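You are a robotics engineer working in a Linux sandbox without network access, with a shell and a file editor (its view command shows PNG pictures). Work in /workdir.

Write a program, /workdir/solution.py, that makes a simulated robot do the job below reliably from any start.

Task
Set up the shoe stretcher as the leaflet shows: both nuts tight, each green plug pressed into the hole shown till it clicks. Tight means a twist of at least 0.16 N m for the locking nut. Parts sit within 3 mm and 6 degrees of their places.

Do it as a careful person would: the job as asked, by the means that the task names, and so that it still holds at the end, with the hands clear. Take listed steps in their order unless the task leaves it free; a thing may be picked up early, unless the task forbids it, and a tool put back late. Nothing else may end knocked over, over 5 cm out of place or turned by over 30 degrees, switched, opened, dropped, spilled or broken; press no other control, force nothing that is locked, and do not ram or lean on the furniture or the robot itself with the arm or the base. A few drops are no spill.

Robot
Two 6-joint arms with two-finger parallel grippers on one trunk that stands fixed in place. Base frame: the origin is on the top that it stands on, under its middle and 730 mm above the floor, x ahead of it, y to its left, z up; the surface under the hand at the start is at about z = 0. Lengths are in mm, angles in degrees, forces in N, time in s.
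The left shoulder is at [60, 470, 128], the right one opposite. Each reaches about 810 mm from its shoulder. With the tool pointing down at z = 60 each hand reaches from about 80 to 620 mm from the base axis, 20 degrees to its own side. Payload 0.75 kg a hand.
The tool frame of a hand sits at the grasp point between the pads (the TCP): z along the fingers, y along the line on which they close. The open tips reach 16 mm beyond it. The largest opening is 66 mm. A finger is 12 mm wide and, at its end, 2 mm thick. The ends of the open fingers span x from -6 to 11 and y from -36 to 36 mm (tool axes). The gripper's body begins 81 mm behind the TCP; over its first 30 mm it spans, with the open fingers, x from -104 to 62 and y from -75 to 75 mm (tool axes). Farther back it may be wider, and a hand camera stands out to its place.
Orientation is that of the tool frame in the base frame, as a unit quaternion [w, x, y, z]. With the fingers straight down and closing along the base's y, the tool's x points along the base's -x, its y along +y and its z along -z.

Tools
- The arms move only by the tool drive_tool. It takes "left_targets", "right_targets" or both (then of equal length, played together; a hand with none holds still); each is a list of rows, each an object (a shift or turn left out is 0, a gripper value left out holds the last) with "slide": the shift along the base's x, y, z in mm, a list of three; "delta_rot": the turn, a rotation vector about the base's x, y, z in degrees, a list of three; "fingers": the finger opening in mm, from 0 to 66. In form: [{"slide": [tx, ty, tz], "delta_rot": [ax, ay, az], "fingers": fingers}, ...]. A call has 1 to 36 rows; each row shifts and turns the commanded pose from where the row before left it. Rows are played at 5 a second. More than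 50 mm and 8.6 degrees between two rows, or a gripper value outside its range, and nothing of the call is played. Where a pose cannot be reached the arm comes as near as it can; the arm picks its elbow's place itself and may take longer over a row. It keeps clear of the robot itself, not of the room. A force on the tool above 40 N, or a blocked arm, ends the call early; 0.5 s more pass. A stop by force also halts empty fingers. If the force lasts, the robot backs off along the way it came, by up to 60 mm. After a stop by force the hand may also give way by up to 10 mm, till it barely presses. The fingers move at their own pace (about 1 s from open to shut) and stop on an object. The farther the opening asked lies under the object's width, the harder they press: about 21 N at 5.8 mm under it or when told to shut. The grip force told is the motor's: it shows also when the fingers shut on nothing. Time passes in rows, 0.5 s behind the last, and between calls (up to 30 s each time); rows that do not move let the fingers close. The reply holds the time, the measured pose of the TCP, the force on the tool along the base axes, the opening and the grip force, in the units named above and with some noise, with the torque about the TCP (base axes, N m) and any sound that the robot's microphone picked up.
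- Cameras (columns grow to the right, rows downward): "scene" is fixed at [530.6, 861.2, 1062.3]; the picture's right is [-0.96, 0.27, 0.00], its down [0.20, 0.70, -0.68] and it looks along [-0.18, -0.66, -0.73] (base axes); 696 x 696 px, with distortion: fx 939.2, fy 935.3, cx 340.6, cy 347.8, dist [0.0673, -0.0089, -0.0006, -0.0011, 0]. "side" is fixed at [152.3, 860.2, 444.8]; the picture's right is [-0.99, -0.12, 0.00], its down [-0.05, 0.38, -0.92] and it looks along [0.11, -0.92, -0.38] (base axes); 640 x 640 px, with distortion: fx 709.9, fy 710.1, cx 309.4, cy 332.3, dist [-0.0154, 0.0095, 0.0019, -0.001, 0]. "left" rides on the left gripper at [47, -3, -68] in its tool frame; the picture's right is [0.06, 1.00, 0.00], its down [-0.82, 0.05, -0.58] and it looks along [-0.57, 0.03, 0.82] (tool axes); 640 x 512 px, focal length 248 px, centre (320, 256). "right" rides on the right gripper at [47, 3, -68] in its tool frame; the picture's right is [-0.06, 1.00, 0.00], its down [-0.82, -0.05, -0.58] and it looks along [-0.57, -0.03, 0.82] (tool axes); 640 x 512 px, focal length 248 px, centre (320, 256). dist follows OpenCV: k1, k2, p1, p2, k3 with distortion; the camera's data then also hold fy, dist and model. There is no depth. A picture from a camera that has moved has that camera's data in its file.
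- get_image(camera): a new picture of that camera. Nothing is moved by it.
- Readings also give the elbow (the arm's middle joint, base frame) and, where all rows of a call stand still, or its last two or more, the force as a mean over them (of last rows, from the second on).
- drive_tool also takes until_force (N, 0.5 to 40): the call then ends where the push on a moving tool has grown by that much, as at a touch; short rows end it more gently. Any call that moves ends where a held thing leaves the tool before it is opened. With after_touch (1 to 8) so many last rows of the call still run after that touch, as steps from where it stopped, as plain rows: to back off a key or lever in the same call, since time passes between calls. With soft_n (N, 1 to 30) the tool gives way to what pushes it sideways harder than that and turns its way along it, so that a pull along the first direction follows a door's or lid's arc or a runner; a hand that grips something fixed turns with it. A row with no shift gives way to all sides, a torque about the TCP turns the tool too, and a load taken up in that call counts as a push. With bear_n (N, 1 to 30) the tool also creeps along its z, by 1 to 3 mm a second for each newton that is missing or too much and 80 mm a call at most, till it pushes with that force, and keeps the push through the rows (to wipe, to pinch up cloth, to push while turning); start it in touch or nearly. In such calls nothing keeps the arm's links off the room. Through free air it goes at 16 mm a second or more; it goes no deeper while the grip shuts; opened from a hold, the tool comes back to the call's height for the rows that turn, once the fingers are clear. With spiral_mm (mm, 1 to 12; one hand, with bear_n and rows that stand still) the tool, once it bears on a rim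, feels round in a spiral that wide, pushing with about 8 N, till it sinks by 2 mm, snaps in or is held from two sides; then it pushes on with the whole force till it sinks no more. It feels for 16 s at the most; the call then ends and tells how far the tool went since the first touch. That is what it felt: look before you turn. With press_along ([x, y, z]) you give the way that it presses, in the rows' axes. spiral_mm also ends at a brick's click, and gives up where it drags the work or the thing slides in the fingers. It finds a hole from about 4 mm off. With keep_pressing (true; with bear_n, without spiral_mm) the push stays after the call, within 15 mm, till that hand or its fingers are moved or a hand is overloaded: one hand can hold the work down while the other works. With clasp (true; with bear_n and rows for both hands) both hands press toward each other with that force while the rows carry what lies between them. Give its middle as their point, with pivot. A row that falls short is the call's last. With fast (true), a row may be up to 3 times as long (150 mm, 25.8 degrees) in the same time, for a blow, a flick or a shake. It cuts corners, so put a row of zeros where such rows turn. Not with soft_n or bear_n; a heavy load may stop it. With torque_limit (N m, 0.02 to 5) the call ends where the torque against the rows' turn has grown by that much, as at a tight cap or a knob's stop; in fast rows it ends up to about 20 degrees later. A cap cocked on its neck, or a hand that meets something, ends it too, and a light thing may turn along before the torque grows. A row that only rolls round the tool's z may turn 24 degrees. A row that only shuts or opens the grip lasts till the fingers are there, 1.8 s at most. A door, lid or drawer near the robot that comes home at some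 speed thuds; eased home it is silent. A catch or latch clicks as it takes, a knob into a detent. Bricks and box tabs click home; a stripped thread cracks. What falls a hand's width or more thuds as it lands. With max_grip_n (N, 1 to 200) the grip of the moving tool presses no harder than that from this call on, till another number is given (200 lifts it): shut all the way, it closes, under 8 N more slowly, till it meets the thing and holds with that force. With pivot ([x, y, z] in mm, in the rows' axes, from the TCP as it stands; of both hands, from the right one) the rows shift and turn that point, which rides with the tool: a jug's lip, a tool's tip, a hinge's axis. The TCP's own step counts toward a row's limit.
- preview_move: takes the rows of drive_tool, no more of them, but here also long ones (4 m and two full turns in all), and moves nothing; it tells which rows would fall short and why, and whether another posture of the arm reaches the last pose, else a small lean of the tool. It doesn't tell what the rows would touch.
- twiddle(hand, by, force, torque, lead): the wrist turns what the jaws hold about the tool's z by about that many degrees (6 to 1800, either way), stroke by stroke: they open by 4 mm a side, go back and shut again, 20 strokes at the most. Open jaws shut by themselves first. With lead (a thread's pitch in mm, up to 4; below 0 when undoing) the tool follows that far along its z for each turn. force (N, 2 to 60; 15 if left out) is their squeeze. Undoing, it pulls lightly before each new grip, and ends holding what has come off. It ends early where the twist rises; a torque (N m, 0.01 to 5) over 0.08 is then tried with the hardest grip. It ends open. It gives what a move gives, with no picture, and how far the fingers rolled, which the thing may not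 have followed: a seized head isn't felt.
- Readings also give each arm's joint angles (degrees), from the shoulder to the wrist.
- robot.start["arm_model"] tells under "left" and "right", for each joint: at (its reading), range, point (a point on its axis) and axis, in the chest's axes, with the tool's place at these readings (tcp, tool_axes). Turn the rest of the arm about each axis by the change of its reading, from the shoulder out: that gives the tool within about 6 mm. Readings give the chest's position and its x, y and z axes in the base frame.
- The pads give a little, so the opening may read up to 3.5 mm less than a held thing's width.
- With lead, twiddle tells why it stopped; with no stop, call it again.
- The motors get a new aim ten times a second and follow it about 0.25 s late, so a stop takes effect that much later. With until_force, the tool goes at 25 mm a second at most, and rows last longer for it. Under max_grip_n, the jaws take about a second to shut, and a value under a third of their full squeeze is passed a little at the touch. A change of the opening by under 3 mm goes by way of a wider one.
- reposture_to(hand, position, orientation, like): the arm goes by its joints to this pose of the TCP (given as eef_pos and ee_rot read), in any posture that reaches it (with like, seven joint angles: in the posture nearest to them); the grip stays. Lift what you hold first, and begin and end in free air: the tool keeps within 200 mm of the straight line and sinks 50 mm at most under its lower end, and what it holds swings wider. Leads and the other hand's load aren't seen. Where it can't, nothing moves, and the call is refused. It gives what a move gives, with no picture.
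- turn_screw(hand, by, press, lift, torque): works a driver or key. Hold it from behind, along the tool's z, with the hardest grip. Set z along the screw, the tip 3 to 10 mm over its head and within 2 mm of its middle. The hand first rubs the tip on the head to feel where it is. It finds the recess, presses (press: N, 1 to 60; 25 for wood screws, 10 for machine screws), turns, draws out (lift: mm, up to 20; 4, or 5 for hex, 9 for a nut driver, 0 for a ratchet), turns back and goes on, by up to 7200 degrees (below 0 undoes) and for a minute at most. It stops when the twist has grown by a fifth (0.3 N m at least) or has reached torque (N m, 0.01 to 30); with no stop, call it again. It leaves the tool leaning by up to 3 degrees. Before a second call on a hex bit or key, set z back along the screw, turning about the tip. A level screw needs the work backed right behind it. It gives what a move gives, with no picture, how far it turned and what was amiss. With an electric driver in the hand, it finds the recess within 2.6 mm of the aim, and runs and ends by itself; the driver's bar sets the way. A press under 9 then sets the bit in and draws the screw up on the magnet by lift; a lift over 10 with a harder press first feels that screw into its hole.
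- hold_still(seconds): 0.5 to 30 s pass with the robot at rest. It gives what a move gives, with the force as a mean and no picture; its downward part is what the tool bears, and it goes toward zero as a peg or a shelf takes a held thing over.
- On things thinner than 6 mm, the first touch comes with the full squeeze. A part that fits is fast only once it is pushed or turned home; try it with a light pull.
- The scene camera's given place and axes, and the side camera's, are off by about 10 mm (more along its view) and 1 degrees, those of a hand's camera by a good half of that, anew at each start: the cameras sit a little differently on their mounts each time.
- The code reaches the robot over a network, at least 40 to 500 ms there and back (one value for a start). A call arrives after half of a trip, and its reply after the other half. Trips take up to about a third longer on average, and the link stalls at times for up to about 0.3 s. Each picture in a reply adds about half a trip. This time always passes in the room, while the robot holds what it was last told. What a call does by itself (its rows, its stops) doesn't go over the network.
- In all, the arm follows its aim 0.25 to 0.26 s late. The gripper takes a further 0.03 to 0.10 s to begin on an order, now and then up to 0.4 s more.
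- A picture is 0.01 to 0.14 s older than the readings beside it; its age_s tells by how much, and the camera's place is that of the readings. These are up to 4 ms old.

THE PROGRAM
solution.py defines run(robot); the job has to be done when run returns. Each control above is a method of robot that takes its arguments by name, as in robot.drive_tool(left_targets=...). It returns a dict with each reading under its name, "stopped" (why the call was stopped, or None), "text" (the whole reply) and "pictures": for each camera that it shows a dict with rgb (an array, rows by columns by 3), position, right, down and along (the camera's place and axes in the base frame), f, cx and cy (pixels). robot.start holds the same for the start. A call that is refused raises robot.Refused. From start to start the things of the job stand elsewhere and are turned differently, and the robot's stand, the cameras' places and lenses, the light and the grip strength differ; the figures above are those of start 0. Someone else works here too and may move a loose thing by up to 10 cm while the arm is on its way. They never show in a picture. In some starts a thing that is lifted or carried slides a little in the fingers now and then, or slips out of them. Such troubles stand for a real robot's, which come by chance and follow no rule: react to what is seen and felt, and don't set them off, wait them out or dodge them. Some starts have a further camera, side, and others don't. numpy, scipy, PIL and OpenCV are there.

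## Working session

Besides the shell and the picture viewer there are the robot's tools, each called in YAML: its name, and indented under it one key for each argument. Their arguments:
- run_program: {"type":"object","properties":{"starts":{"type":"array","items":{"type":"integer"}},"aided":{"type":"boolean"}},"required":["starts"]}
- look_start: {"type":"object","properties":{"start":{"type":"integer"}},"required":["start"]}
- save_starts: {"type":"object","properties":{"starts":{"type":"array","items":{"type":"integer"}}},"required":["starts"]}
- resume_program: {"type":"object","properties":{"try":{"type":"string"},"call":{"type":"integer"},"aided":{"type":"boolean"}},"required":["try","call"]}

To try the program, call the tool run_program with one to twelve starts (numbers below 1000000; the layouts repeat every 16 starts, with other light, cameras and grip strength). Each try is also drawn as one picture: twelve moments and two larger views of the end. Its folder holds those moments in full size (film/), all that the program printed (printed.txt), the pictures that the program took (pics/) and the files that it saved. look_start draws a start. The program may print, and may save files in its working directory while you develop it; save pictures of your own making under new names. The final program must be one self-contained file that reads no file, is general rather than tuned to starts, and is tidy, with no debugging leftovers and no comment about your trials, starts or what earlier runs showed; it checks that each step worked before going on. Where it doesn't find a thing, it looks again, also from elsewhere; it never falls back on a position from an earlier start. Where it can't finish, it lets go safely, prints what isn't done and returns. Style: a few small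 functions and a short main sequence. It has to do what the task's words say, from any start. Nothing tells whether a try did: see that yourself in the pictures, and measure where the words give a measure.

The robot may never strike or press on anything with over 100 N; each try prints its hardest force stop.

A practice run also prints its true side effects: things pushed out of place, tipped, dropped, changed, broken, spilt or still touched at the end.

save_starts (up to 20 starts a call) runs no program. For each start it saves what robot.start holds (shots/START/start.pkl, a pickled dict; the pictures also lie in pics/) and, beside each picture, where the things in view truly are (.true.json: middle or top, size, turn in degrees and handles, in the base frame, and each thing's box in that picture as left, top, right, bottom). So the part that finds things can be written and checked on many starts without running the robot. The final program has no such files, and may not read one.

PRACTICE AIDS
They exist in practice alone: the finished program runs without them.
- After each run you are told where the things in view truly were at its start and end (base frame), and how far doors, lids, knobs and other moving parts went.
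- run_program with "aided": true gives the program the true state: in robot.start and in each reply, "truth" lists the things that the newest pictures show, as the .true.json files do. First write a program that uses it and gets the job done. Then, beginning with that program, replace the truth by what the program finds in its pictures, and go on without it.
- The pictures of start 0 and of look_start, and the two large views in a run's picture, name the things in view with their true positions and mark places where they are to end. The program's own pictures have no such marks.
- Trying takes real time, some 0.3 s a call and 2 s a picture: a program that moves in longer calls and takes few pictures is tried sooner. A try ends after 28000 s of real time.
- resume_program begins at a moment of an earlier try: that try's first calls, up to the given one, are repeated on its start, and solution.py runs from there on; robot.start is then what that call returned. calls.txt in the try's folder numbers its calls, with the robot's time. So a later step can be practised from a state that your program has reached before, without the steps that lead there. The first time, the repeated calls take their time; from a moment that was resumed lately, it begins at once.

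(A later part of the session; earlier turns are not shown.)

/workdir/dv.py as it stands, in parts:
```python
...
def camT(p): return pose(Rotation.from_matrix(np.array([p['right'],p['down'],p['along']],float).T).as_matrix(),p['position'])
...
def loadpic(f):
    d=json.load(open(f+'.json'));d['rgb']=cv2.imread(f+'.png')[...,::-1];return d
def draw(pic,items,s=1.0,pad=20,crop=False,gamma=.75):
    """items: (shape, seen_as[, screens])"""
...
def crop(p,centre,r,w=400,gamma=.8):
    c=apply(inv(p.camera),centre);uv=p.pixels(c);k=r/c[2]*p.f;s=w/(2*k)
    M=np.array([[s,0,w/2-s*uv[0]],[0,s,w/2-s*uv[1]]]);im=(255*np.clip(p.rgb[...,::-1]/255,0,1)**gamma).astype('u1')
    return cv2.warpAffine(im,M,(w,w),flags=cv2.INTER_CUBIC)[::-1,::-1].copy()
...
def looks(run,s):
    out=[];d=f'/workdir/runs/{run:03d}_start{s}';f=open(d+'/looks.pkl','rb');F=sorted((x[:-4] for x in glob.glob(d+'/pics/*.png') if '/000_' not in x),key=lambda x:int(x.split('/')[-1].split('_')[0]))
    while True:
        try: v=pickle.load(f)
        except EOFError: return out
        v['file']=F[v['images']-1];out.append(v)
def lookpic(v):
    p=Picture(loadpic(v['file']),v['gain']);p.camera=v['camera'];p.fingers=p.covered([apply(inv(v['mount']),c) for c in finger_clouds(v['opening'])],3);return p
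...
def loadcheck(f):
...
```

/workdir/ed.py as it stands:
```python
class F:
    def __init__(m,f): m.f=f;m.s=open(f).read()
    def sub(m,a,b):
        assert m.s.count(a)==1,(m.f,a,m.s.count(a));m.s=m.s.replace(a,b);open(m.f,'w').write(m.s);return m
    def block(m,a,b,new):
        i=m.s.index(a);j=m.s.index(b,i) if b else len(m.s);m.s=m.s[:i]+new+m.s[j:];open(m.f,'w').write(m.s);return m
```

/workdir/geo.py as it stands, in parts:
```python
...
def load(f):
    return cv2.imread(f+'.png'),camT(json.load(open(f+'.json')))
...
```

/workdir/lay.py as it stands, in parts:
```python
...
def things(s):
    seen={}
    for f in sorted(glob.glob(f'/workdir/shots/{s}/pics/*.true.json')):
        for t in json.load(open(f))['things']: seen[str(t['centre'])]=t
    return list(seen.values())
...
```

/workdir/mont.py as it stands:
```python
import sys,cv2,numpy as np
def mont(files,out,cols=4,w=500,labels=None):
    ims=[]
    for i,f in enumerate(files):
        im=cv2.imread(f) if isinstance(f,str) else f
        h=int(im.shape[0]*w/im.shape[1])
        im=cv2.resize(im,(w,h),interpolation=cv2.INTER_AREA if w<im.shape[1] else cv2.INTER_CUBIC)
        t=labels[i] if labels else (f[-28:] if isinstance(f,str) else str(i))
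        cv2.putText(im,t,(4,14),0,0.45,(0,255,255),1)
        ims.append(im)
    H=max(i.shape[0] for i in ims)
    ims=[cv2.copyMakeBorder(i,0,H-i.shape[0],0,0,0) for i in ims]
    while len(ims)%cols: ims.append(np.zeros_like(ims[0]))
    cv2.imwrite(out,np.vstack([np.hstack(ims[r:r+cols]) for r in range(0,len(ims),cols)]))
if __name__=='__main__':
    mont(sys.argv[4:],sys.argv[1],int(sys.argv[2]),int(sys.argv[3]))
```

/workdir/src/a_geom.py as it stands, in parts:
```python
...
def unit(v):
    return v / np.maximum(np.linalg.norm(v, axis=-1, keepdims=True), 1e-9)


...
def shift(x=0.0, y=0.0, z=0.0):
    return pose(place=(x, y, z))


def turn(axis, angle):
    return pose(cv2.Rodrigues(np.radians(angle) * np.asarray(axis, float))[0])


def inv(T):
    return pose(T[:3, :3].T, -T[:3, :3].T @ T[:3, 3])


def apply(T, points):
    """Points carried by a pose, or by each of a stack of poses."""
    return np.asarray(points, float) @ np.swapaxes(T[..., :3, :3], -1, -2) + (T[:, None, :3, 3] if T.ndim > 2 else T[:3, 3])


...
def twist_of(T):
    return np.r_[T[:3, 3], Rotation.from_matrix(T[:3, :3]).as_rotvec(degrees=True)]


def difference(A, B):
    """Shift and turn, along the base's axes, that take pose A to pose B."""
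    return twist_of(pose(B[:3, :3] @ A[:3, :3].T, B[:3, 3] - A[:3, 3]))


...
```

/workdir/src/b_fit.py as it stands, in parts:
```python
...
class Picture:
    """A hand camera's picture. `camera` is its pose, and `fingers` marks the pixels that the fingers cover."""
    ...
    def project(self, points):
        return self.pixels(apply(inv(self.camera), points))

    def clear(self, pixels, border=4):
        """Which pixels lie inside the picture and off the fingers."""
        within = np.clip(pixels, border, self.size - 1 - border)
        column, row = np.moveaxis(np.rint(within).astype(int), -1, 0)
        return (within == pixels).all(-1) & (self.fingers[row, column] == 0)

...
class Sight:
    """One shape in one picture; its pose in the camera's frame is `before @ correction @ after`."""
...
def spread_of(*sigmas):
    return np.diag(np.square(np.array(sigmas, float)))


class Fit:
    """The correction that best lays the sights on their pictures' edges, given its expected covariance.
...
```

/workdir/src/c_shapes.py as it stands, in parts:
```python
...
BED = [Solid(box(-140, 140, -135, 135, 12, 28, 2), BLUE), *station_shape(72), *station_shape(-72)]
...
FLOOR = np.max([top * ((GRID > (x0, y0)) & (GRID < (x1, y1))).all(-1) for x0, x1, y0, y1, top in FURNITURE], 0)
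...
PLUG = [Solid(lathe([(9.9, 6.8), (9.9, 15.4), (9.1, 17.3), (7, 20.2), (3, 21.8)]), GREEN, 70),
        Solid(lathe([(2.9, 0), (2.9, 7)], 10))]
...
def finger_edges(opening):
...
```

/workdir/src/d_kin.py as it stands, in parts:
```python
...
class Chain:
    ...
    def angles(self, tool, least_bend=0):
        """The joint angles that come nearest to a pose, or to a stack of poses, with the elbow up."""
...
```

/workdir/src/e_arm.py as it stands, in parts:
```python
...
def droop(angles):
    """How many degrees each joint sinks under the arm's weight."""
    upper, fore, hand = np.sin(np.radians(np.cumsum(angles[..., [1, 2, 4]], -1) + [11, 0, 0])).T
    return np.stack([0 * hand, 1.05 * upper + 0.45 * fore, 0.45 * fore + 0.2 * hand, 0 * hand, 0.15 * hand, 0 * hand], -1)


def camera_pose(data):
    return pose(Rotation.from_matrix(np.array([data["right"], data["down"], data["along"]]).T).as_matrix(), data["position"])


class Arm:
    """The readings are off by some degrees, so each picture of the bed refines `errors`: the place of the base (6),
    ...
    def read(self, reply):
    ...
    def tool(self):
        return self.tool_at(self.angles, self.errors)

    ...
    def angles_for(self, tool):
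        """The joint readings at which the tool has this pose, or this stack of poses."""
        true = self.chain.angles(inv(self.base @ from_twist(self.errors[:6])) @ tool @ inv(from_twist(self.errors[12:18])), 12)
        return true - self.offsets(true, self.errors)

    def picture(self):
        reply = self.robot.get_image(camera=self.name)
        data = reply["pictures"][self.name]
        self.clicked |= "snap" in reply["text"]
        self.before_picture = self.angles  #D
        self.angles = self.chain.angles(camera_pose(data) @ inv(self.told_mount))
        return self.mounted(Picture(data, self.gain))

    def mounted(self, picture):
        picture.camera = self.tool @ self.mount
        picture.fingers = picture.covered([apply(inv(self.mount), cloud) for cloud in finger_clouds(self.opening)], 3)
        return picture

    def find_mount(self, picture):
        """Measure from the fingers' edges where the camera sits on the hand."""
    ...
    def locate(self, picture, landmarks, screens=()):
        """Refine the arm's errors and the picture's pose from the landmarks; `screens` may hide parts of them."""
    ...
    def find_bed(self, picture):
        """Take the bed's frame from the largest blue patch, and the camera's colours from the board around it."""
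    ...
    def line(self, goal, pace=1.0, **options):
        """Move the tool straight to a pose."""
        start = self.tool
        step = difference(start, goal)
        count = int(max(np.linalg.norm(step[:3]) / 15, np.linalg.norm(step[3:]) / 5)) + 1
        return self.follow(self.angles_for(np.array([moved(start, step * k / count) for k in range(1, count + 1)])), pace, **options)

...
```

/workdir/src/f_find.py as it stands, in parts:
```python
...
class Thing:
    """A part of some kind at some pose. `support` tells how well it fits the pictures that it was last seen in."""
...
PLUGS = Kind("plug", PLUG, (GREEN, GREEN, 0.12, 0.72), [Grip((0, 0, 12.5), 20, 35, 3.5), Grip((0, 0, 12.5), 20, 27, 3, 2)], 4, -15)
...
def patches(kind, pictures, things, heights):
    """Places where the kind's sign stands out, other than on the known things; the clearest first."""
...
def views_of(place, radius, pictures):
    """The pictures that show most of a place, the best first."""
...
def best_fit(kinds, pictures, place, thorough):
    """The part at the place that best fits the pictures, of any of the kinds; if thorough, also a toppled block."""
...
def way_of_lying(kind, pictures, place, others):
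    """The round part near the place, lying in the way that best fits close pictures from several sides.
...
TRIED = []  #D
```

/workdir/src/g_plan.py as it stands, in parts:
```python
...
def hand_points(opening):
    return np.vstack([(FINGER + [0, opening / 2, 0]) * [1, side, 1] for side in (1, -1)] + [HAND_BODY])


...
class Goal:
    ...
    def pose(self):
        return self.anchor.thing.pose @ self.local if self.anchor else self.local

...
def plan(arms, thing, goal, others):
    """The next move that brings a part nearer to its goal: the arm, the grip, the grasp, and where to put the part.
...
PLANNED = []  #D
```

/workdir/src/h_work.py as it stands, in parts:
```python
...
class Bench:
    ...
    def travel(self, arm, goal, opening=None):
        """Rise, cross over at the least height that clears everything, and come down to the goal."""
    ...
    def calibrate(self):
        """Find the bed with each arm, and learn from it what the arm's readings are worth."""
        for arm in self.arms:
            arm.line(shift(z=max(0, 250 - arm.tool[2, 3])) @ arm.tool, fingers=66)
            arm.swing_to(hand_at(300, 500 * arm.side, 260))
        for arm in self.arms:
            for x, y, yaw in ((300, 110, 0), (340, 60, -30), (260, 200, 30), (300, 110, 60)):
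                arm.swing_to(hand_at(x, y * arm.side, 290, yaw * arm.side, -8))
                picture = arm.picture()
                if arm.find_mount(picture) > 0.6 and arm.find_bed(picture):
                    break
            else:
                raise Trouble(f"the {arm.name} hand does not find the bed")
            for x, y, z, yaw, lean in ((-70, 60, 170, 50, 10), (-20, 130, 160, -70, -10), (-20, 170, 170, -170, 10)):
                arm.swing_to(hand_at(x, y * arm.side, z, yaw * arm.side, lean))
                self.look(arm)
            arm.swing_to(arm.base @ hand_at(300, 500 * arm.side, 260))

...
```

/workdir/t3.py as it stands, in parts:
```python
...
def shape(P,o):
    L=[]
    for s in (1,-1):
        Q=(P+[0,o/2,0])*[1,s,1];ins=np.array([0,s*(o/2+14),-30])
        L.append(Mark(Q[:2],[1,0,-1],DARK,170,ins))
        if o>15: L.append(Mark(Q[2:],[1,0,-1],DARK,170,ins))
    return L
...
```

View /tmp/m.png

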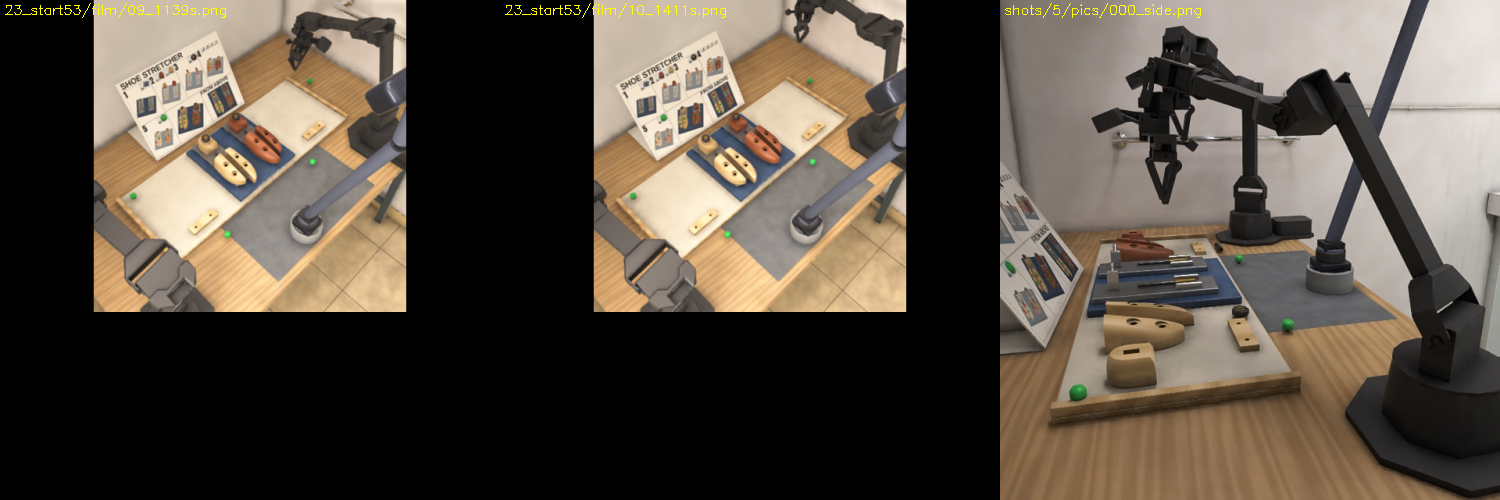

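```bash
cd /workdir && cat > t45.py <<'EOF'
from dv import *
L=looks(23,53)
for ck,n in (('check688',94),('check724',106),('check728',106),('check752',113)):
  b,g=loadcheck(f'runs/023_start53/{ck}.pkl');arm=b.arms[1];arm.angles=L[n-1]['angles'];arm.aim=arm.angles-droop(arm.angles);arm.lead=np.zeros(6);b.busy=arm
  t=Thing(PLUGS,shift(78.9,-472.1,21.8)@turn(Y,180));m=plan(b.arms,t,g[8],[x for x in b.things if np.linalg.norm(x.middle-t.middle)>30])
  def play(aims,**k):
    for i,a in enumerate(aims):
        arm.angles=a+droop(a);T=b.bed@arm.tool;P=apply(T,hand_points(66));print('  row',i+1,T[:3,3].round(),'wrist',apply(T,(0,0,-200)).round(),'miny',P[P[:,1].argmin()].round(),arm.angles.round())
    arm.aim=aims[-1];print()
  arm.play=play;print(ck,(b.bed@arm.tool)[:3,3].round())
  b.travel(arm,t.pose@m[2]@shift(z=-45),35)
  break
EOF
python3 t45.py
```

```text
check688 [ 437. -585.   73.]
  row 1 [ 439. -585.   90.] wrist [ 436. -583.  290.] miny [ 439. -647.  153.] [ -16.   12.  101.   -2.   67. -120.]
  row 2 [ 439. -584.  113.] wrist [ 435. -583.  313.] miny [ 439. -646.  176.] [ -16.   10.   99.   -1.   71. -120.]
  row 3 [ 438. -584.  148.] wrist [ 435. -582.  348.] miny [ 439. -646.  210.] [ -16.    8.   95.   -1.   77. -120.]
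  row 4 [ 438. -584.  182.] wrist [ 435. -582.  382.] miny [ 438. -646.  245.] [ -16.    7.   90.   -1.   83. -120.]
  row 5 [ 437. -583.  217.] wrist [ 434. -582.  417.] miny [ 438. -646.  280.] [ -16.    7.   84.   -1.   90. -120.]
  row 6 [ 439. -584.  233.] wrist [ 439. -583.  433.] miny [ 440. -646.  295.] [ -16.    8.   79.   -1.   94. -120.]
  row 7 [ 439. -584.  244.] wrist [ 440. -583.  444.] miny [ 441. -647.  306.] [ -16.    8.   77.   -1.   97. -120.]
  row 8 [ 439. -584.  244.] wrist [ 440. -583.  444.] miny [ 441. -647.  306.] [ -16.    8.   77.   -1.   97. -120.]

  row 1 [ 435. -583.  248.] wrist [ 429. -585.  448.] miny [ 432. -646.  309.] [ -16.    6.   78.   -0.   95. -119.]
  row 2 [ 432. -580.  246.] wrist [ 421. -590.  446.] miny [ 424. -645.  305.] [ -17.    5.   81.    2.   94. -116.]
  row 3 [ 428. -575.  245.] wrist [ 408. -595.  442.] miny [ 404. -644.  477.] [ -19.    3.   84.    6.   91. -113.]
  row 4 [ 424. -570.  243.] wrist [ 394. -600.  439.] miny [ 386. -651.  471.] [ -20.    1.   87.   10.   89. -110.]
  row 5 [ 420. -565.  243.] wrist [ 381. -605.  435.] miny [ 367. -656.  463.] [ -22.   -1.   90.   14.   86. -106.]
  row 6 [ 417. -561.  243.] wrist [ 368. -608.  431.] miny [ 349. -659.  456.] [ -23.   -3.   93.   17.   84. -103.]
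  row 7 [ 413. -557.  243.] wrist [ 356. -611.  427.] miny [ 358. -664.  456.] [ -24.   -5.   97.   20.   82. -100.]
  row 8 [ 411. -554.  244.] wrist [ 343. -613.  422.] miny [ 339. -668.  448.] [-26.  -7. 100.  24.  79. -97.]
  row 9 [ 408. -551.  245.] wrist [ 330. -615.  418.] miny [ 321. -670.  439.] [-27.  -9. 102.  27.  77. -94.]
  row 10 [ 405. -548.  246.] wrist [ 318. -616.  413.] miny [ 304. -671.  431.] [-28. -11. 105.  30.  75. -91.]
  row 11 [ 402. -547.  247.] wrist [ 306. -616.  407.] miny [ 286. -671.  421.] [-29. -13. 108.  34.  73. -88.]
  row 12 [ 400. -545.  248.] wrist [ 294. -616.  402.] miny [ 292. -671.  428.] [-31. -15. 111.  37.  71. -85.]
  row 13 [ 397. -545.  249.] wrist [ 282. -616.  396.] miny [ 275. -671.  418.] [-32. -17. 114.  40.  69. -83.]
  row 14 [ 395. -545.  249.] wrist [ 274. -615.  392.] miny [ 264. -671.  412.] [-33. -18. 116.  42.  67. -81.]
  row 15 [ 394. -545.  250.] wrist [ 271. -615.  390.] miny [ 258. -671.  409.] [-33. -19. 116.  43.  67. -80.]
  row 16 [ 394. -545.  250.] wrist [ 271. -615.  390.] miny [ 258. -671.  409.] [-33. -19. 116.  43.  67. -80.]

  row 1 [ 396. -546.  231.] wrist [ 275. -617.  372.] miny [ 263. -673.  390.] [-33. -17. 119.  44.  65. -82.]
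  row 2 [ 396. -545.  205.] wrist [ 274. -617.  347.] miny [ 263. -673.  365.] [-33. -16. 123.  46.  61. -86.]
  row 3 [ 395. -544.  166.] wrist [ 274. -616.  308.] miny [ 262. -672.  326.] [-33. -13. 128.  50.  56. -94.]
  row 4 [ 395. -544.  127.] wrist [ 273. -616.  269.] miny [ 262. -672.  287.] [ -33.   -9.  133.   55.   51. -102.]
  row 5 [ 395. -544.   88.] wrist [ 273. -616.  230.] miny [ 262. -672.  248.] [ -33.   -4.  136.   62.   46. -113.]
  row 6 [ 394. -544.   61.] wrist [ 273. -615.  204.] miny [ 262. -672.  222.] [ -33.    0.  138.   68.   44. -120.]
  row 7 [ 394. -544.   48.] wrist [ 273. -615.  191.] miny [ 262. -672.  209.] [ -33.    2.  139.   71.   43. -125.]
  row 8 [ 394. -544.   48.] wrist [ 273. -615.  191.] miny [ 262. -672.  209.] [ -33.    2.  139.   71.   43. -125.]
```

```bash
cd /workdir && cat > t46.py <<'EOF'
from dv import *
ims=[]
for s in range(16):
  for cam in ('scene','side'):
    f=f'shots/{s}/pics/000_{cam}'
    if not os.path.exists(f+'.json'): continue
    d=loadpic(f);C=camT(d)
    # rectify onto plane y=-690: x from 800 to -200, z from 600 to 0
    xs,zs=np.meshgrid(np.arange(800,-200,-3.),np.arange(600,0,-3.));P=apply(inv(C),np.stack([xs,0*xs-690,zs],-1))
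    u=(P[...,0]/P[...,2]*d['f']+d['cx']).astype('f4');v=(P[...,1]/P[...,2]*d.get('fy',d['f'])+d['cy']).astype('f4')
    im=cv2.remap(np.ascontiguousarray(d['rgb'][...,::-1]),u,v,cv2.INTER_LINEAR)
    if im.any(-1).mean()<.3: continue
    cv2.line(im,(0,100),(12,100),(0,0,255),1);cv2.line(im,(110,0),(110,10),(0,0,255),1)
    cv2.putText(im,f'{s} {cam}',(2,14),0,.5,(0,0,255));ims.append(im)
while len(ims)%5: ims.append(ims[0]*0)
cv2.imwrite('/tmp/m.png',np.vstack([np.hstack(ims[i:i+5]) for i in range(0,len(ims),5)]))
EOF
python3 t46.py
```

```text
(no output)
```

View /tmp/m.png

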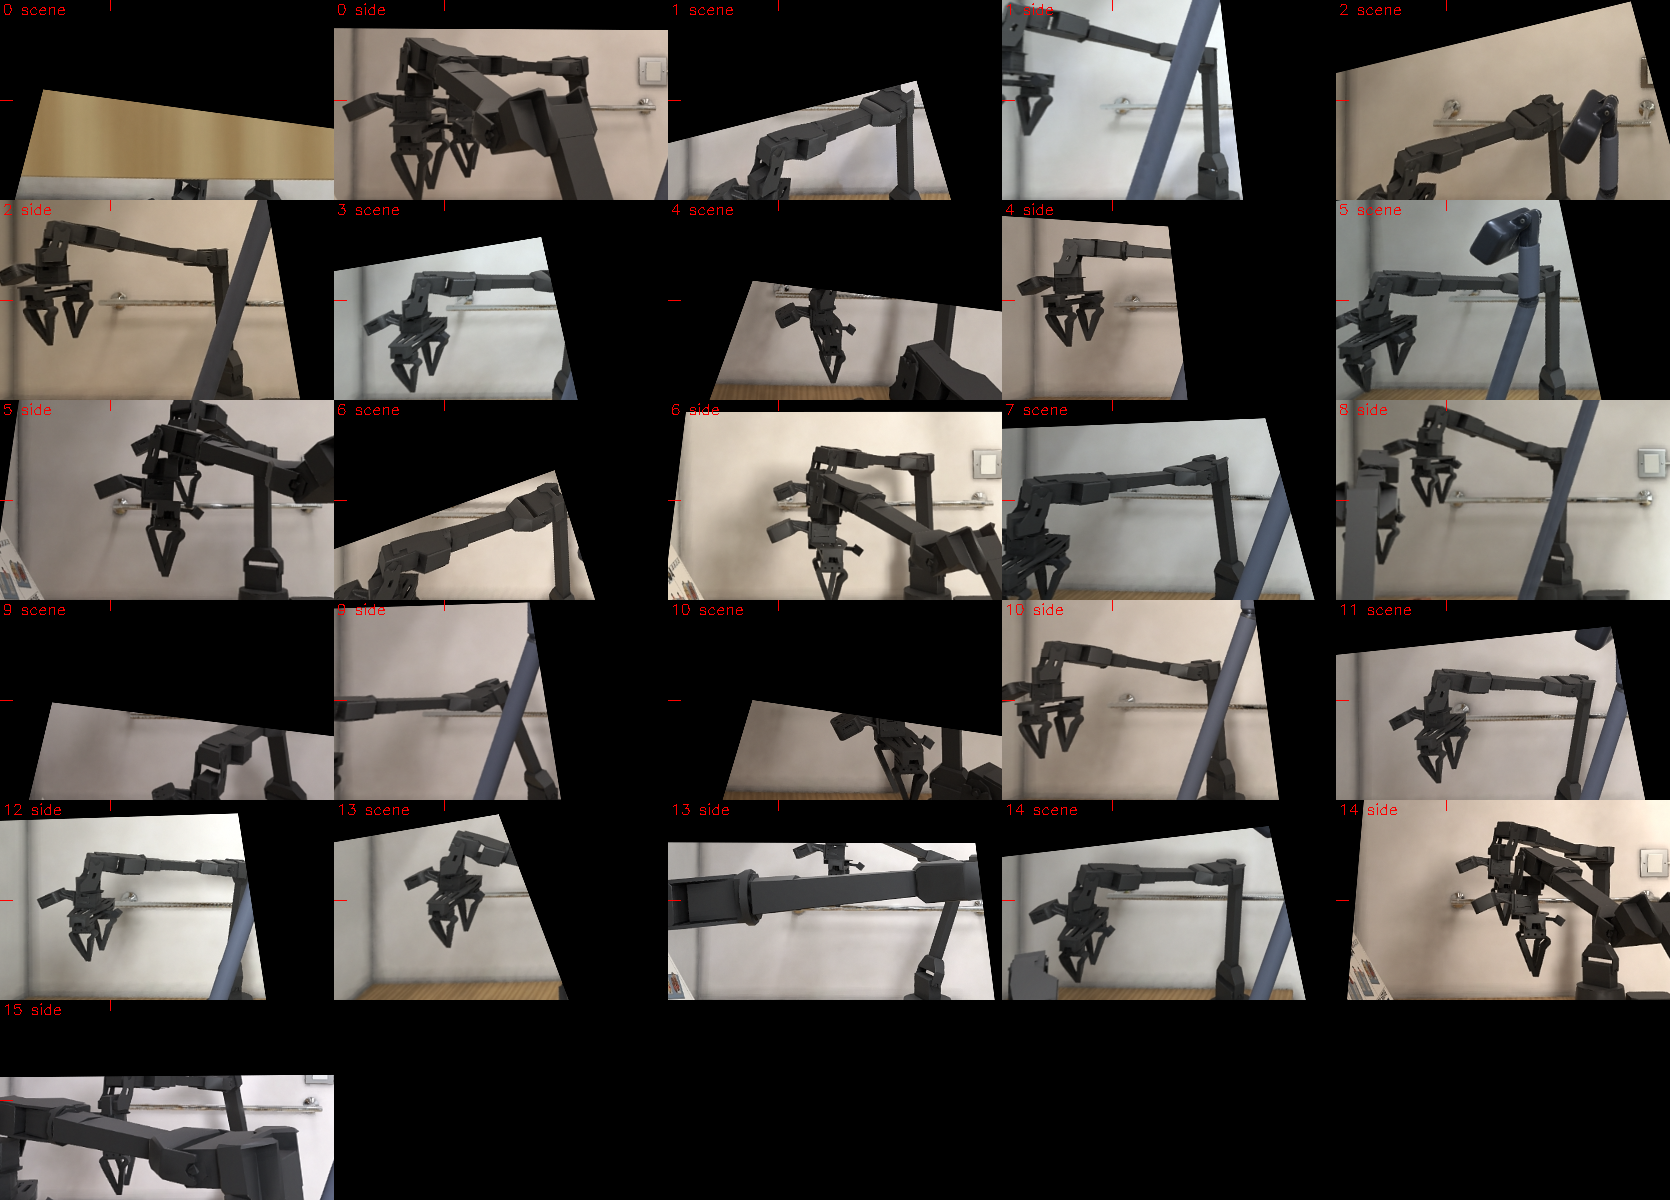

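```bash
cd /workdir && cat > t47.py <<'EOF'
from dv import *
ims=[]
for s in (53,57,61):
  L=looks(23,s)
  for v in L[6:14]:
    C=v['bed']@v['camera']
    if C[1,3]<-350 and C[0,3]>300:
        p=lookpic(v);p.camera=C
        xs,ys=np.meshgrid(np.arange(850,0,-2.),np.arange(-300,-900,-2.),indexing='ij');uv=p.project(np.stack([xs,ys,0*xs],-1)).astype('f4')
        im=cv2.remap(np.clip(p.rgb[...,::-1],0,255).astype('u1'),uv,None,cv2.INTER_LINEAR)
        for y in (-650,-700,-750): cv2.line(im,(int((-300-y)/2),0),(int((-300-y)/2),425),(0,0,255),1)
        for x in (700,750): cv2.line(im,(0,int((850-x)/2)),(300,int((850-x)/2)),(255,0,0),1)
        ims.append(im);print(s,v['n'],C[:3,3].round())
L=looks(23,53);p=lookpic(L[5]);im=cv2.resize(np.clip(p.rgb[...,::-1],0,255).astype('u1'),(531,425))
cv2.imwrite('/tmp/m.png',np.hstack(ims+[im]))
EOF
python3 t47.py
```

```text
53 13 [ 366. -438.  318.]
57 13 [ 372. -388.  316.]
61 13 [ 357. -495.  324.]
```

View /tmp/m.png

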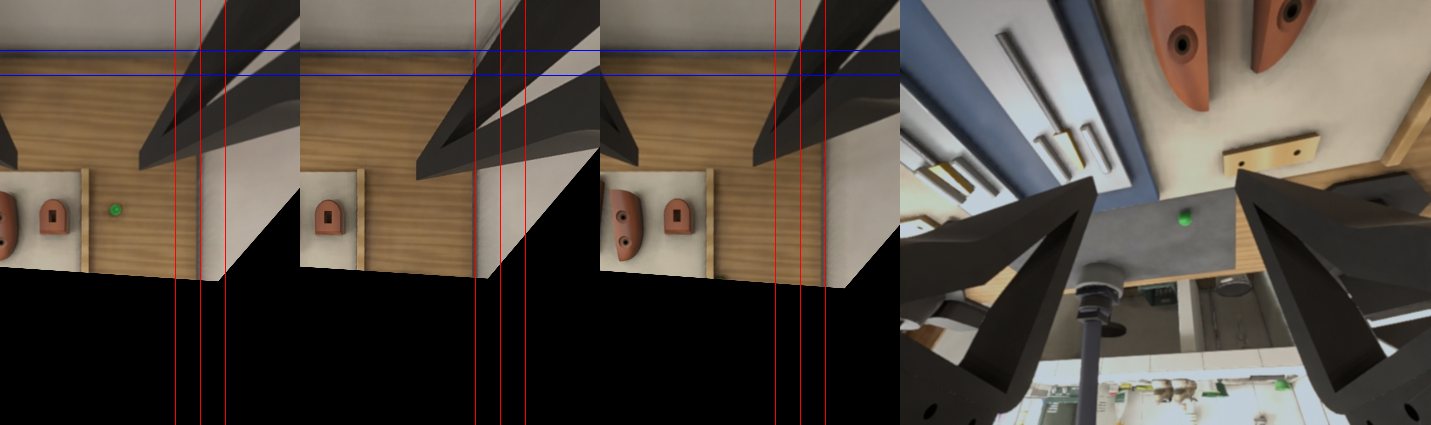

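```bash
cd /workdir
grep -n -B3 -A3 "farther" runs/023_start49/log.txt | cut -c1-200 | head; cat > t48.py <<'EOF'
from dv import *
L=looks(23,57);c=np.array([-55,-500,10.]);ims=[]
P=[lookpic(v) for v in L[6:22]]
for v,p in zip(L[6:22],P):
    uv=p.project(c)
    if (uv>0).all() and (uv<p.size).all(): print(v['n'],uv,p.clear(uv),unit(c-p.camera[:3,3]),v['support']);ims.append(crop(p,c,50,250))
th=[]
pl=patches(PLUGS,P,th,FLOOR);print(pl[:12])
place=min(pl,key=lambda p:np.linalg.norm(p-c));V=views_of(place,12,P);print(len(V))
b=best_fit([PLUGS],V[:2],place,False);print([(f.middle.round(),round(f.tilt),round(f.support,2)) for f in TRIED[-1][1]])
for p in V[:2]: ims.append(draw(p,[(PLUG,inv(p.camera)@f.pose) for f in TRIED[-1][1][:1]],250,crop=True))
cv2.imwrite('/tmp/a.png',np.hstack(ims))
EOF
python3 t48.py; ls runs/023_start60/pics/*.png | tr '\n' ' '; python3 mont.py /tmp/m.png 4 400 $(ls runs/023_start60/pics/*right.png | tail -4); python3 -c "
import cv2,numpy as np
a=cv2.imread('/tmp/a.png');m=cv2.imread('/tmp/m.png');w=max(a.shape[1],m.shape[1]);cv2.imwrite('/tmp/m.png',np.vstack([np.pad(x,((0,0),(0,w-x.shape[1]),(0,0))) for x in (a,m)]))"
```

```text
559-    #144 plug sup 0.94 at [-15.9 247.3  20.6] t91 d [-0.5  0.  -0.5] | true [-1.  -0.3  1.6] t90
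560-    at [ 0.   0.1 -0.7 -0.  -0.  -0.1]
561-    shut [-0.2  0.4 -0.8  0.  -0.  -0.2] open 18.3 grip 33.2 F [10.  -5.3  0.1]
562:   REFUSED drive_tool row 3 steps farther than a row can; nothing moved
563:  TROUBLE row 3 steps farther than a row can; nothing moved
564-    #145 held sup 0.87 d [ 0.5 -0.1  0.5  0.   1.8 -0. ] off [ 1.6 -2.3 23.  -0.4  1.7  0.1] | true [-2.9 -0.8  1.1] t1
565-    #146 held sup 0.92 d [ 0.1 -0.   0.1 -0.   0.7  0. ] off [-1.1  0.7  8.3  0.2  0.8  0.1] | true [-3.1 -0.7  0.8] t3
566-      lower [-1.1  0.8  8.3  0.2  0.8  0.1] F 2.1
11 [ 49.62 249.62] False [ 0.24 -0.76 -0.6 ] 0.8694956372063107
14 [222.11 223.04] False [ 0.3  -0.38 -0.88] 0.9726984401843245
17 [447.65 227.39] False [-0.6  -0.15 -0.78] 0.8730864843023828
20 [528.06 347.91] False [-0.26 -0.91 -0.33] 0.8771951123519489
21 [602.92 421.  ] False [-0.2  -0.94 -0.26] 0.9309287298772464
[[-176.  -48.    0.]
 [-186.  236.    0.]
 [ 122.  372.   12.]
 [-134.  -68.   28.]
 [ 208. -168.    0.]
 [ 208. -110.    0.]
 [ 208. -130.    0.]
 [ 208.  -50.    0.]
 [  40. -304.   12.]
 [ -56. -488.    0.]
 [  64. -222.   12.]
 [  12. -232.   12.]]
1
[(array([ -56., -492.,   12.]), 45, 0.0), (array([ -57., -492.,   12.]), 45, 0.0), (array([ -55., -492.,   15.]), 2, 0.0)]
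runs/023_start60/pics/000_left.png runs/023_start60/pics/000_right.png runs/023_start60/pics/000_scene.png runs/023_start60/pics/000_side.png runs/023_start60/pics/010_left.png runs/023_start60/pics/012_left.png runs/023_start60/pics/015_left.png runs/023_start60/pics/018_left.png runs/023_start60/pics/022_right.png runs/023_start60/pics/025_right.png runs/023_start60/pics/027_right.png runs/023_start60/pics/030_right.png 
```

View /tmp/m.png

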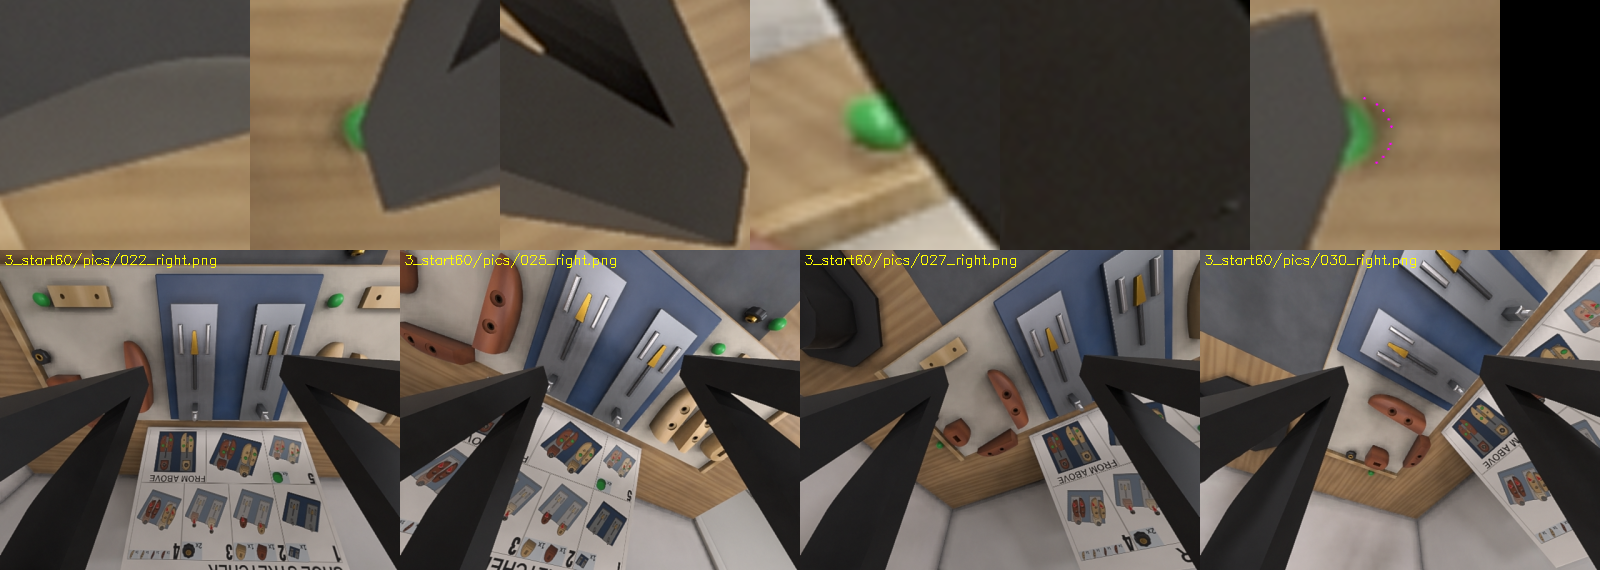

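```bash
cd /workdir && cat > t49.py <<'EOF'
from dv import *
class R_:
    Refused=KeyError
    def reposture_to(s,**k): raise KeyError
R=R_();d0=loadpic('runs/023_start60/pics/000_right');R.start=pickle.load(open('shots/12/start.pkl','rb'))
arm=Arm(R,'right',-1);ims=[]
for n in ('022','025','027','030'):
    d=loadpic(f'runs/023_start60/pics/{n}_right');arm.angles=arm.chain.angles(camera_pose(d)@inv(arm.told_mount));arm.opening=66;arm.mount=arm.told_mount
    p=arm.mounted(Picture(d));s=arm.find_mount(p);print(n,'mount %.2f'%s,twist_of(inv(arm.told_mount)@arm.mount).round(1));a=copy.copy(arm);print(a.find_bed(p),a.base[:3,3])
    ims.append(draw(p,[(finger_edges(66),inv(arm.mount))],.75))
cv2.imwrite('/tmp/m.png',np.hstack(ims[:3]))
EOF
python3 t49.py
```

```text
022 mount 0.64 [ 3.3 15.  -9.7  0.1 -1.5  2. ]
True [-335.   65.    0.]
025 mount 0.55 [  2.6  14.4 -12.8  -0.3  -0.5   1.1]
True [-325.   60.    0.]
027 mount 0.62 [-0.3 10.8 -2.2 -0.6 -0.6  0.9]
True [-340.   65.    0.]
030 mount 0.58 [-0.6 10.9 -2.2 -0.4 -0.4  1. ]
True [-335.   55.    0.]
```

View /tmp/m.png

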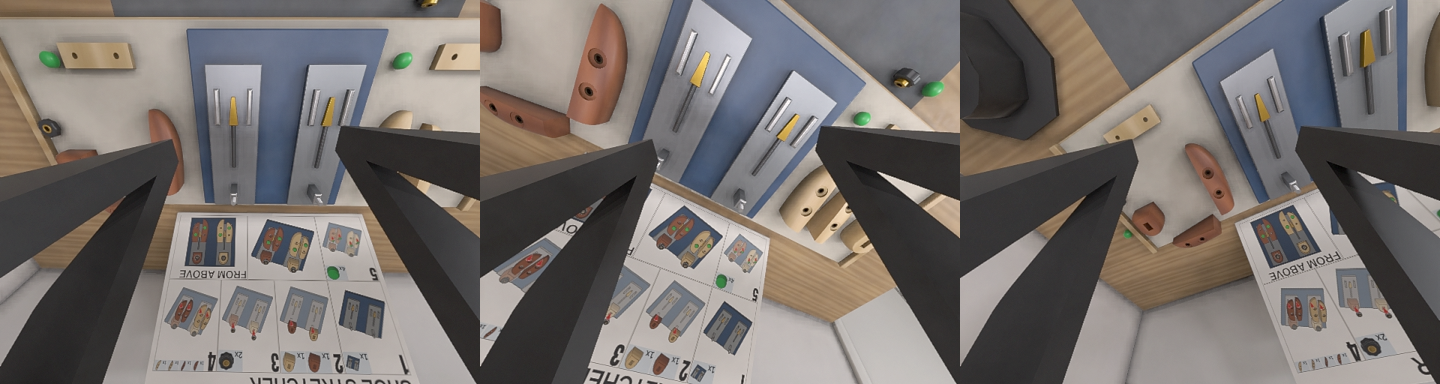

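```bash
cd /workdir && python3 - <<'EOF'
from ed import F
F('src/e_arm.py').block('    def find_mount(self','    def locate(self','''    def find_mount(self, picture):
        """Measure from the fingers' edges where the camera sits on the hand. Returns whether they were found."""
        picture.fingers, best = np.zeros_like(picture.fingers), 0
        for offset in itertools.product((0, 8, -8), repeat=3):
            guess = self.told_mount @ shift(*offset)
            fit = Fit([Sight(picture, finger_edges(self.opening), np.eye(4), inv(guess))],
                      spread_of(8, 8, 8, 0.7, 0.7, 0.7), (30, 15, 8, 5, 3))
            if fit.support > best:
                best, self.mount = fit.support, guess @ inv(fit.correction)
        fit = Fit([Sight(picture, finger_edges(self.opening), np.eye(4), inv(pose(self.told_mount[:3, :3], self.mount[:3, 3])))],
                  spread_of(8, 8, 8, 0.7, 0.7, 0.7), (8, 5, 3))
        self.mounted(picture)
        self.dbg = best, fit.support
        return best > 0.8

''')
EOF
cat > t50.py <<'EOF'
from dv import *
class R_:
    Refused=KeyError
    def reposture_to(s,**k): raise KeyError
R=R_();R.start=pickle.load(open('shots/12/start.pkl','rb'))
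for run in sorted(glob.glob('runs/02[13]_start*')):
  for h,sd in (('left',1),('right',-1)):
    arm=Arm(R,h,sd);f=sorted(glob.glob(f'{run}/pics/0[0-9][0-9]_{h}.png'))[1][:-4];d=loadpic(f);arm.opening=66
    p=arm.mounted(Picture(d));p.fingers*=0;t0=time.process_time()
    old=Fit([Sight(p, finger_edges(66), np.eye(4), inv(arm.told_mount))], spread_of(8, 8, 8, 0.7, 0.7, 0.7), (50, 25, 12, 5, 3))
    arm.find_mount(p);new=twist_of(inv(arm.told_mount)@arm.mount)
    print(run[-2:],h[0],'%.2f %.2f %.2f'%(old.support,*arm.dbg),new.round(1),(new-twist_of(inv(old.correction))).round(1),'%.1fs'%(time.process_time()-t0))
EOF
python3 t50.py
```

```text
48 l 1.01 1.01 1.01 [ 1.5  2.6 -4.3 -0.4  0.2 -0.1] [-0. -0.  0. -0.  0. -0.] 1.6s
48 r 1.03 1.03 1.03 [ 0.4 -0.9 -3.2 -0.3 -0.8 -0.4] [-0. -0.  0. -0.  0. -0.] 1.4s
49 l 1.04 1.04 1.04 [ 4.8 -0.1 -7.9 -0.2  0.2 -0.4] [ 0. -0.  0. -0. -0.  0.] 1.1s
49 r 1.03 1.03 1.03 [-0.2  0.9 -2.2 -0.3  0.2 -0.1] [-0. -0.  0. -0.  0. -0.] 1.2s
50 l 0.99 0.99 0.99 [-4.2  2.5 -3.5 -0.3  0.2  0.1] [-0.  0. -0.  0.  0. -0.] 1.6s
50 r 1.01 1.01 1.01 [ 4.4  3.1  4.7 -0.7 -0.7 -0.5] [ 0.  0. -0.  0. -0.  0.] 1.8s
51 l 1.04 1.04 1.04 [ 2.6  1.7 10.3 -0.   0.4  0.1] [ 0.  0.  0.  0. -0.  0.] 1.2s
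51 r 1.04 1.04 1.04 [-1.7 -1.4  5.  -0.4 -0.6 -0.3] [ 0. -0.  0. -0. -0. -0.] 1.2s
52 l 1.04 1.04 1.04 [-1.3 -0.5  5.4 -0.2  0.1  0.1] [-0. -0.  0. -0.  0. -0.] 1.4s
52 r 1.03 1.03 1.03 [ 4.  -0.7 -8.8  0.   0.   0.1] [-0. -0. -0. -0.  0. -0.] 1.1s
53 l 1.03 1.03 1.03 [-0.2  1.  -2.3  0.   0.7 -0.3] [-0.  0. -0.  0.  0. -0.] 1.6s
53 r 1.01 1.01 1.01 [ 1.4 -0.6 -2.5 -0.7 -0.8 -0.5] [ 0.  0. -0.  0. -0.  0.] 1.2s
54 l 1.03 1.04 1.04 [ 1.   4.1 -0.8  0.4 -0.6 -0. ] [ 0.  0.  0.  0. -0. -0.] 1.5s
54 r 1.01 1.01 1.01 [ 0.2 -4.4 10.1 -0.4 -0.2  0.2] [-0.  0. -0.  0.  0. -0.] 1.5s
55 l 1.05 1.05 1.05 [-1.8 -2.5  4.  -0.4 -0.  -0.2] [ 0. -0.  0. -0. -0.  0.] 1.5s
55 r 1.04 1.04 1.04 [ -1.9  -1.9 -10.9  -0.5  -0.2  -0. ] [-0. -0.  0. -0.  0. -0.] 1.2s
49 l 1.04 1.04 1.04 [ 4.7 -0.1 -7.9 -0.2  0.2 -0.4] [-0. -0. -0. -0.  0. -0.] 1.2s
49 r 1.03 1.03 1.03 [-0.2  1.  -2.2 -0.2  0.2 -0.1] [ 0. -0. -0. -0. -0.  0.] 1.3s
53 l 1.02 1.03 1.02 [-0.2  1.  -2.3 -0.   0.7 -0.3] [-0. -0.  0. -0.  0. -0.] 1.2s
53 r 1.01 1.02 1.01 [ 1.4 -0.6 -2.5 -0.7 -0.8 -0.5] [-0. -0.  0. -0.  0. -0.] 1.2s
54 l 1.04 1.04 1.04 [ 1.   4.2 -0.8  0.5 -0.6 -0. ] [ 0. -0.  0. -0. -0. -0.] 1.5s
54 r 1.01 1.01 1.01 [ 0.2 -4.4 10.1 -0.4 -0.2  0.2] [ 0. -0.  0. -0. -0.  0.] 1.5s
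56 l 1.04 1.04 1.04 [ 0.9  2.  -1.  -0.   0.5  0.1] [ 0.  0. -0.  0. -0.  0.] 1.6s
56 r 1.00 1.00 1.00 [ 0.2 -6.4  2.  -0.4 -0.4  0.2] [ 0. -0.  0. -0. -0.  0.] 1.7s
57 l 1.04 1.04 1.04 [-3.8  4.5 -9.6 -0.1 -0.5  0.8] [ 0.  0. -0.  0. -0.  0.] 1.8s
57 r 0.99 0.99 0.99 [ 1.8  4.4  5.3  0.  -0.2  0. ] [ 0. -0. -0. -0. -0. -0.] 1.5s
58 l 1.05 1.05 1.05 [-0.4 -2.5  4.3 -0.3  0.6  0.3] [-0.  0. -0.  0.  0.  0.] 1.6s
58 r 1.01 1.01 1.01 [ 2.3 -5.1 -5.3 -0.4 -0.2  0. ] [-0.  0. -0.  0.  0. -0.] 1.3s
59 l 0.99 0.99 0.99 [-0.9  1.1 15.1 -0.8 -0.1 -0.1] [-0.  0. -0.  0.  0. -0.] 1.2s
59 r 1.01 1.01 1.01 [-6.3 -0.9 -3.7  0.1 -0.3 -0.1] [-0. -0.  0. -0.  0. -0.] 1.5s
60 l 1.04 1.04 1.04 [  1.2  -0.8 -11.3  -0.6   0.7  -0.8] [-0.  0. -0.  0.  0. -0.] 1.5s
60 r 0.64 1.03 1.03 [-6.3  4.5 18.1 -0.6 -0.5  0.8] [ -9.6 -10.4  27.8  -0.6   1.   -1.2] 1.5s
61 l 1.05 1.05 1.05 [-2.9  0.7 -6.4 -0.4  0.6 -0.3] [-0.  0. -0.  0.  0. -0.] 1.8s
61 r 1.01 1.01 1.01 [ -5.1  -2.2 -12.1  -0.3  -0.4   0.4] [-0. -0.  0. -0.  0.  0.] 1.8s
62 l 1.05 1.05 1.05 [ -6.3  -2.2 -11.5   0.1  -0.5   0.1] [ 0.  0. -0.  0. -0.  0.] 1.7s
62 r 0.99 0.99 0.99 [-2.2  3.5 -4.   0.1 -0.3 -0.1] [ 0.  0.  0.  0. -0. -0.] 1.2s
63 l 1.04 1.04 1.04 [-2.4  0.1 -0.4  0.1 -0.1  0.3] [-0. -0.  0. -0.  0. -0.] 1.6s
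63 r 1.03 1.03 1.03 [ 0.6 -2.9 -3.4 -0.3 -0.5 -0.2] [ 0. -0.  0. -0. -0.  0.] 1.7s
```

```bash
cd /workdir && python3 - <<'EOF'
from ed import F
F('src/e_arm.py').block('    def find_mount(self','    def locate(self','''    def find_mount(self, picture):
        """Measure from the fingers' edges where the camera sits on the hand. Returns whether they were found."""
        picture.fingers, best = np.zeros_like(picture.fingers), 0
        for offset in itertools.product((0, 8, -8), (0, 8, -8), (0, 13, -13)):
            guess = self.told_mount @ shift(*offset)
            fit = Fit([Sight(picture, finger_edges(self.opening), np.eye(4), inv(guess))],
                      spread_of(8, 8, 8, 0.7, 0.7, 0.7), (30, 15, 8, 5, 3))
            if fit.support > best:
                best, self.mount = fit.support, guess @ inv(fit.correction)
        self.mounted(picture)
        return best > 0.8

''')
F('src/h_work.py').sub("arm.find_mount(picture) > 0.6 and","arm.find_mount(picture) and")
EOF
sed -n 552,558p runs/023_start49/log.txt | cut -c1-150; grep -n "REFUSED\|refused" -B3 runs/023_start49/calls.txt | head -5
cat > t45.py <<'EOF'
from dv import *
import re
L=looks(23,49);txt=open('runs/023_start49/log.txt').read().split('\n')[:562];ck=[l for l in txt if l.startswith('CHECK')][-1].split()[2]
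b,g=loadcheck(f'runs/023_start49/check{ck}.pkl');v=L[143];arm=b.arms[v['hand']=='right'];b.busy=arm
th=min(b.things,key=lambda t:np.linalg.norm(t.middle-[-16,247,21]));P=[lookpic(x) for x in L[139:142]];b.things.remove(th);t=way_of_lying(PLUGS,P,np.r_[th.middle[:2],12],[])
m=plan(b.arms,t,g[11] if g[10].thing else g[10],b.things);print(PLANNED,m[3].pose[:3,3])
arm.angles=arm.angles_for(t.pose@m[2]);arm.aim=arm.angles-droop(arm.angles);arm.lead=np.zeros(6);arm.held=Thing(PLUGS,inv(m[2]))
def play(aims,**k):
    for i,a in enumerate(aims):
        d=difference(arm.chain.tool(arm.aim),arm.chain.tool(a));arm.aim=a;arm.angles=a+droop(a)
        if i<5: print('  row',i+1,np.linalg.norm(d[:3]).round(),np.linalg.norm(d[3:]).round(1),arm.tool[:3,3].round(),arm.angles.round())
    print(len(aims),arm.angles.round())
arm.play=play;arm.line(shift(z=25) @ arm.tool, 0.5);b.travel(arm,shift(z=22)@m[3].pose@m[2])
EOF
python3 t45.py
```

```text
    #139 plug sup 0.98 at [-14.5 247.3  21.5] t90 d [-0.2  1.3 -0.4] | true [-2.4 -0.3  0.5] t90
CHECK call 966 cpu 108
      look#142 left sup 0.90 n 356 [ 0.3  0.7 -0.9  0.   0.1 -0.1] moving 0.44
      sunk 0.94 0.87 [-0.4  0.5  0.4]
    #142 plug sup 0.94 at [-14.6 246.7  21.2] t90 d [-0.1 -0.5 -0.3] | true [-2.3  0.2  0.8] t90
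  move t1695 plug left [ 13.6   3.3   2.7 -45.    0. ] [ -0. 247.  21.] -> [-206. -174.    0.] tilt 90
    #143 plug sup 0.95 at [-15.4 247.2  20.9] t91 d [-0.8  0.4 -0.4] | true [-1.5 -0.3  1.2] t90
[np.float64(13.573050198127955), np.float64(2.230678742812905), np.float64(3.753364136401766), np.float64(-52.50000000000001), 0] [-206.  106.    0.]
  row 1 10.0 0.6 [ 10. 245.  39.] [34. 38. 78. 20. 96. 33.]
  row 2 8.0 0.0 [  9. 245.  47.] [34. 37. 77. 20. 97. 33.]
  row 3 8.0 0.0 [  9. 245.  55.] [34. 37. 77. 20. 98. 34.]
  row 4 4.0 0.0 [  9. 245.  59.] [34. 36. 77. 20. 99. 34.]
  row 5 0.0 0.0 [  9. 245.  59.] [34. 36. 77. 20. 99. 34.]
5 [34. 36. 77. 20. 99. 34.]
  row 1 8.0 0.0 [  9. 245.  68.] [ 34.  36.  76.  20. 100.  34.]
  row 2 17.0 0.1 [  9. 245.  85.] [ 34.  34.  75.  20. 102.  35.]
  row 3 17.0 0.1 [  9. 245. 101.] [ 34.  33.  73.  20. 104.  36.]
  row 4 8.0 0.0 [  9. 245. 110.] [ 34.  33.  73.  20. 106.  37.]
  row 5 0.0 0.0 [  9. 245. 110.] [ 34.  33.  73.  20. 106.  37.]
5 [ 34.  33.  73.  20. 106.  37.]
  row 1 6.0 2.5 [  5. 245. 104.] [ 35.  32.  74.  18. 104.  38.]
  row 2 8.0 4.3 [ -0. 244. 100.] [ 37.  31.  76.  15. 102.  40.]
  row 3 10.0 6.3 [ -8. 241.  94.] [40. 30. 78. 11. 99. 44.]
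  row 4 9.0 6.4 [-15. 240.  88.] [43. 28. 81.  6. 96. 48.]
  row 5 7.0 6.4 [-21. 238.  84.] [46. 27. 84.  1. 93. 51.]
23 [ 97.   2. 127. -76.  41. 112.]
  row 1 19.0 1.1 [-211.  113.   97.] [ 97.   5. 128. -79.  40. 116.]
  row 2 23.0 0.0 [-211.  113.   74.] [ 97.   8. 129. -85.  40. 123.]
  row 3 23.0 0.0 [-211.  114.   51.] [ 97.  12. 130. -90.  39. 130.]
  row 4 11.0 0.3 [-210.  114.   40.] [ 97.  14. 130. -93.  40. 134.]
  row 5 0.0 0.0 [-210.  114.   40.] [ 97.  14. 130. -93.  40. 134.]
5 [ 97.  14. 130. -93.  40. 134.]
```

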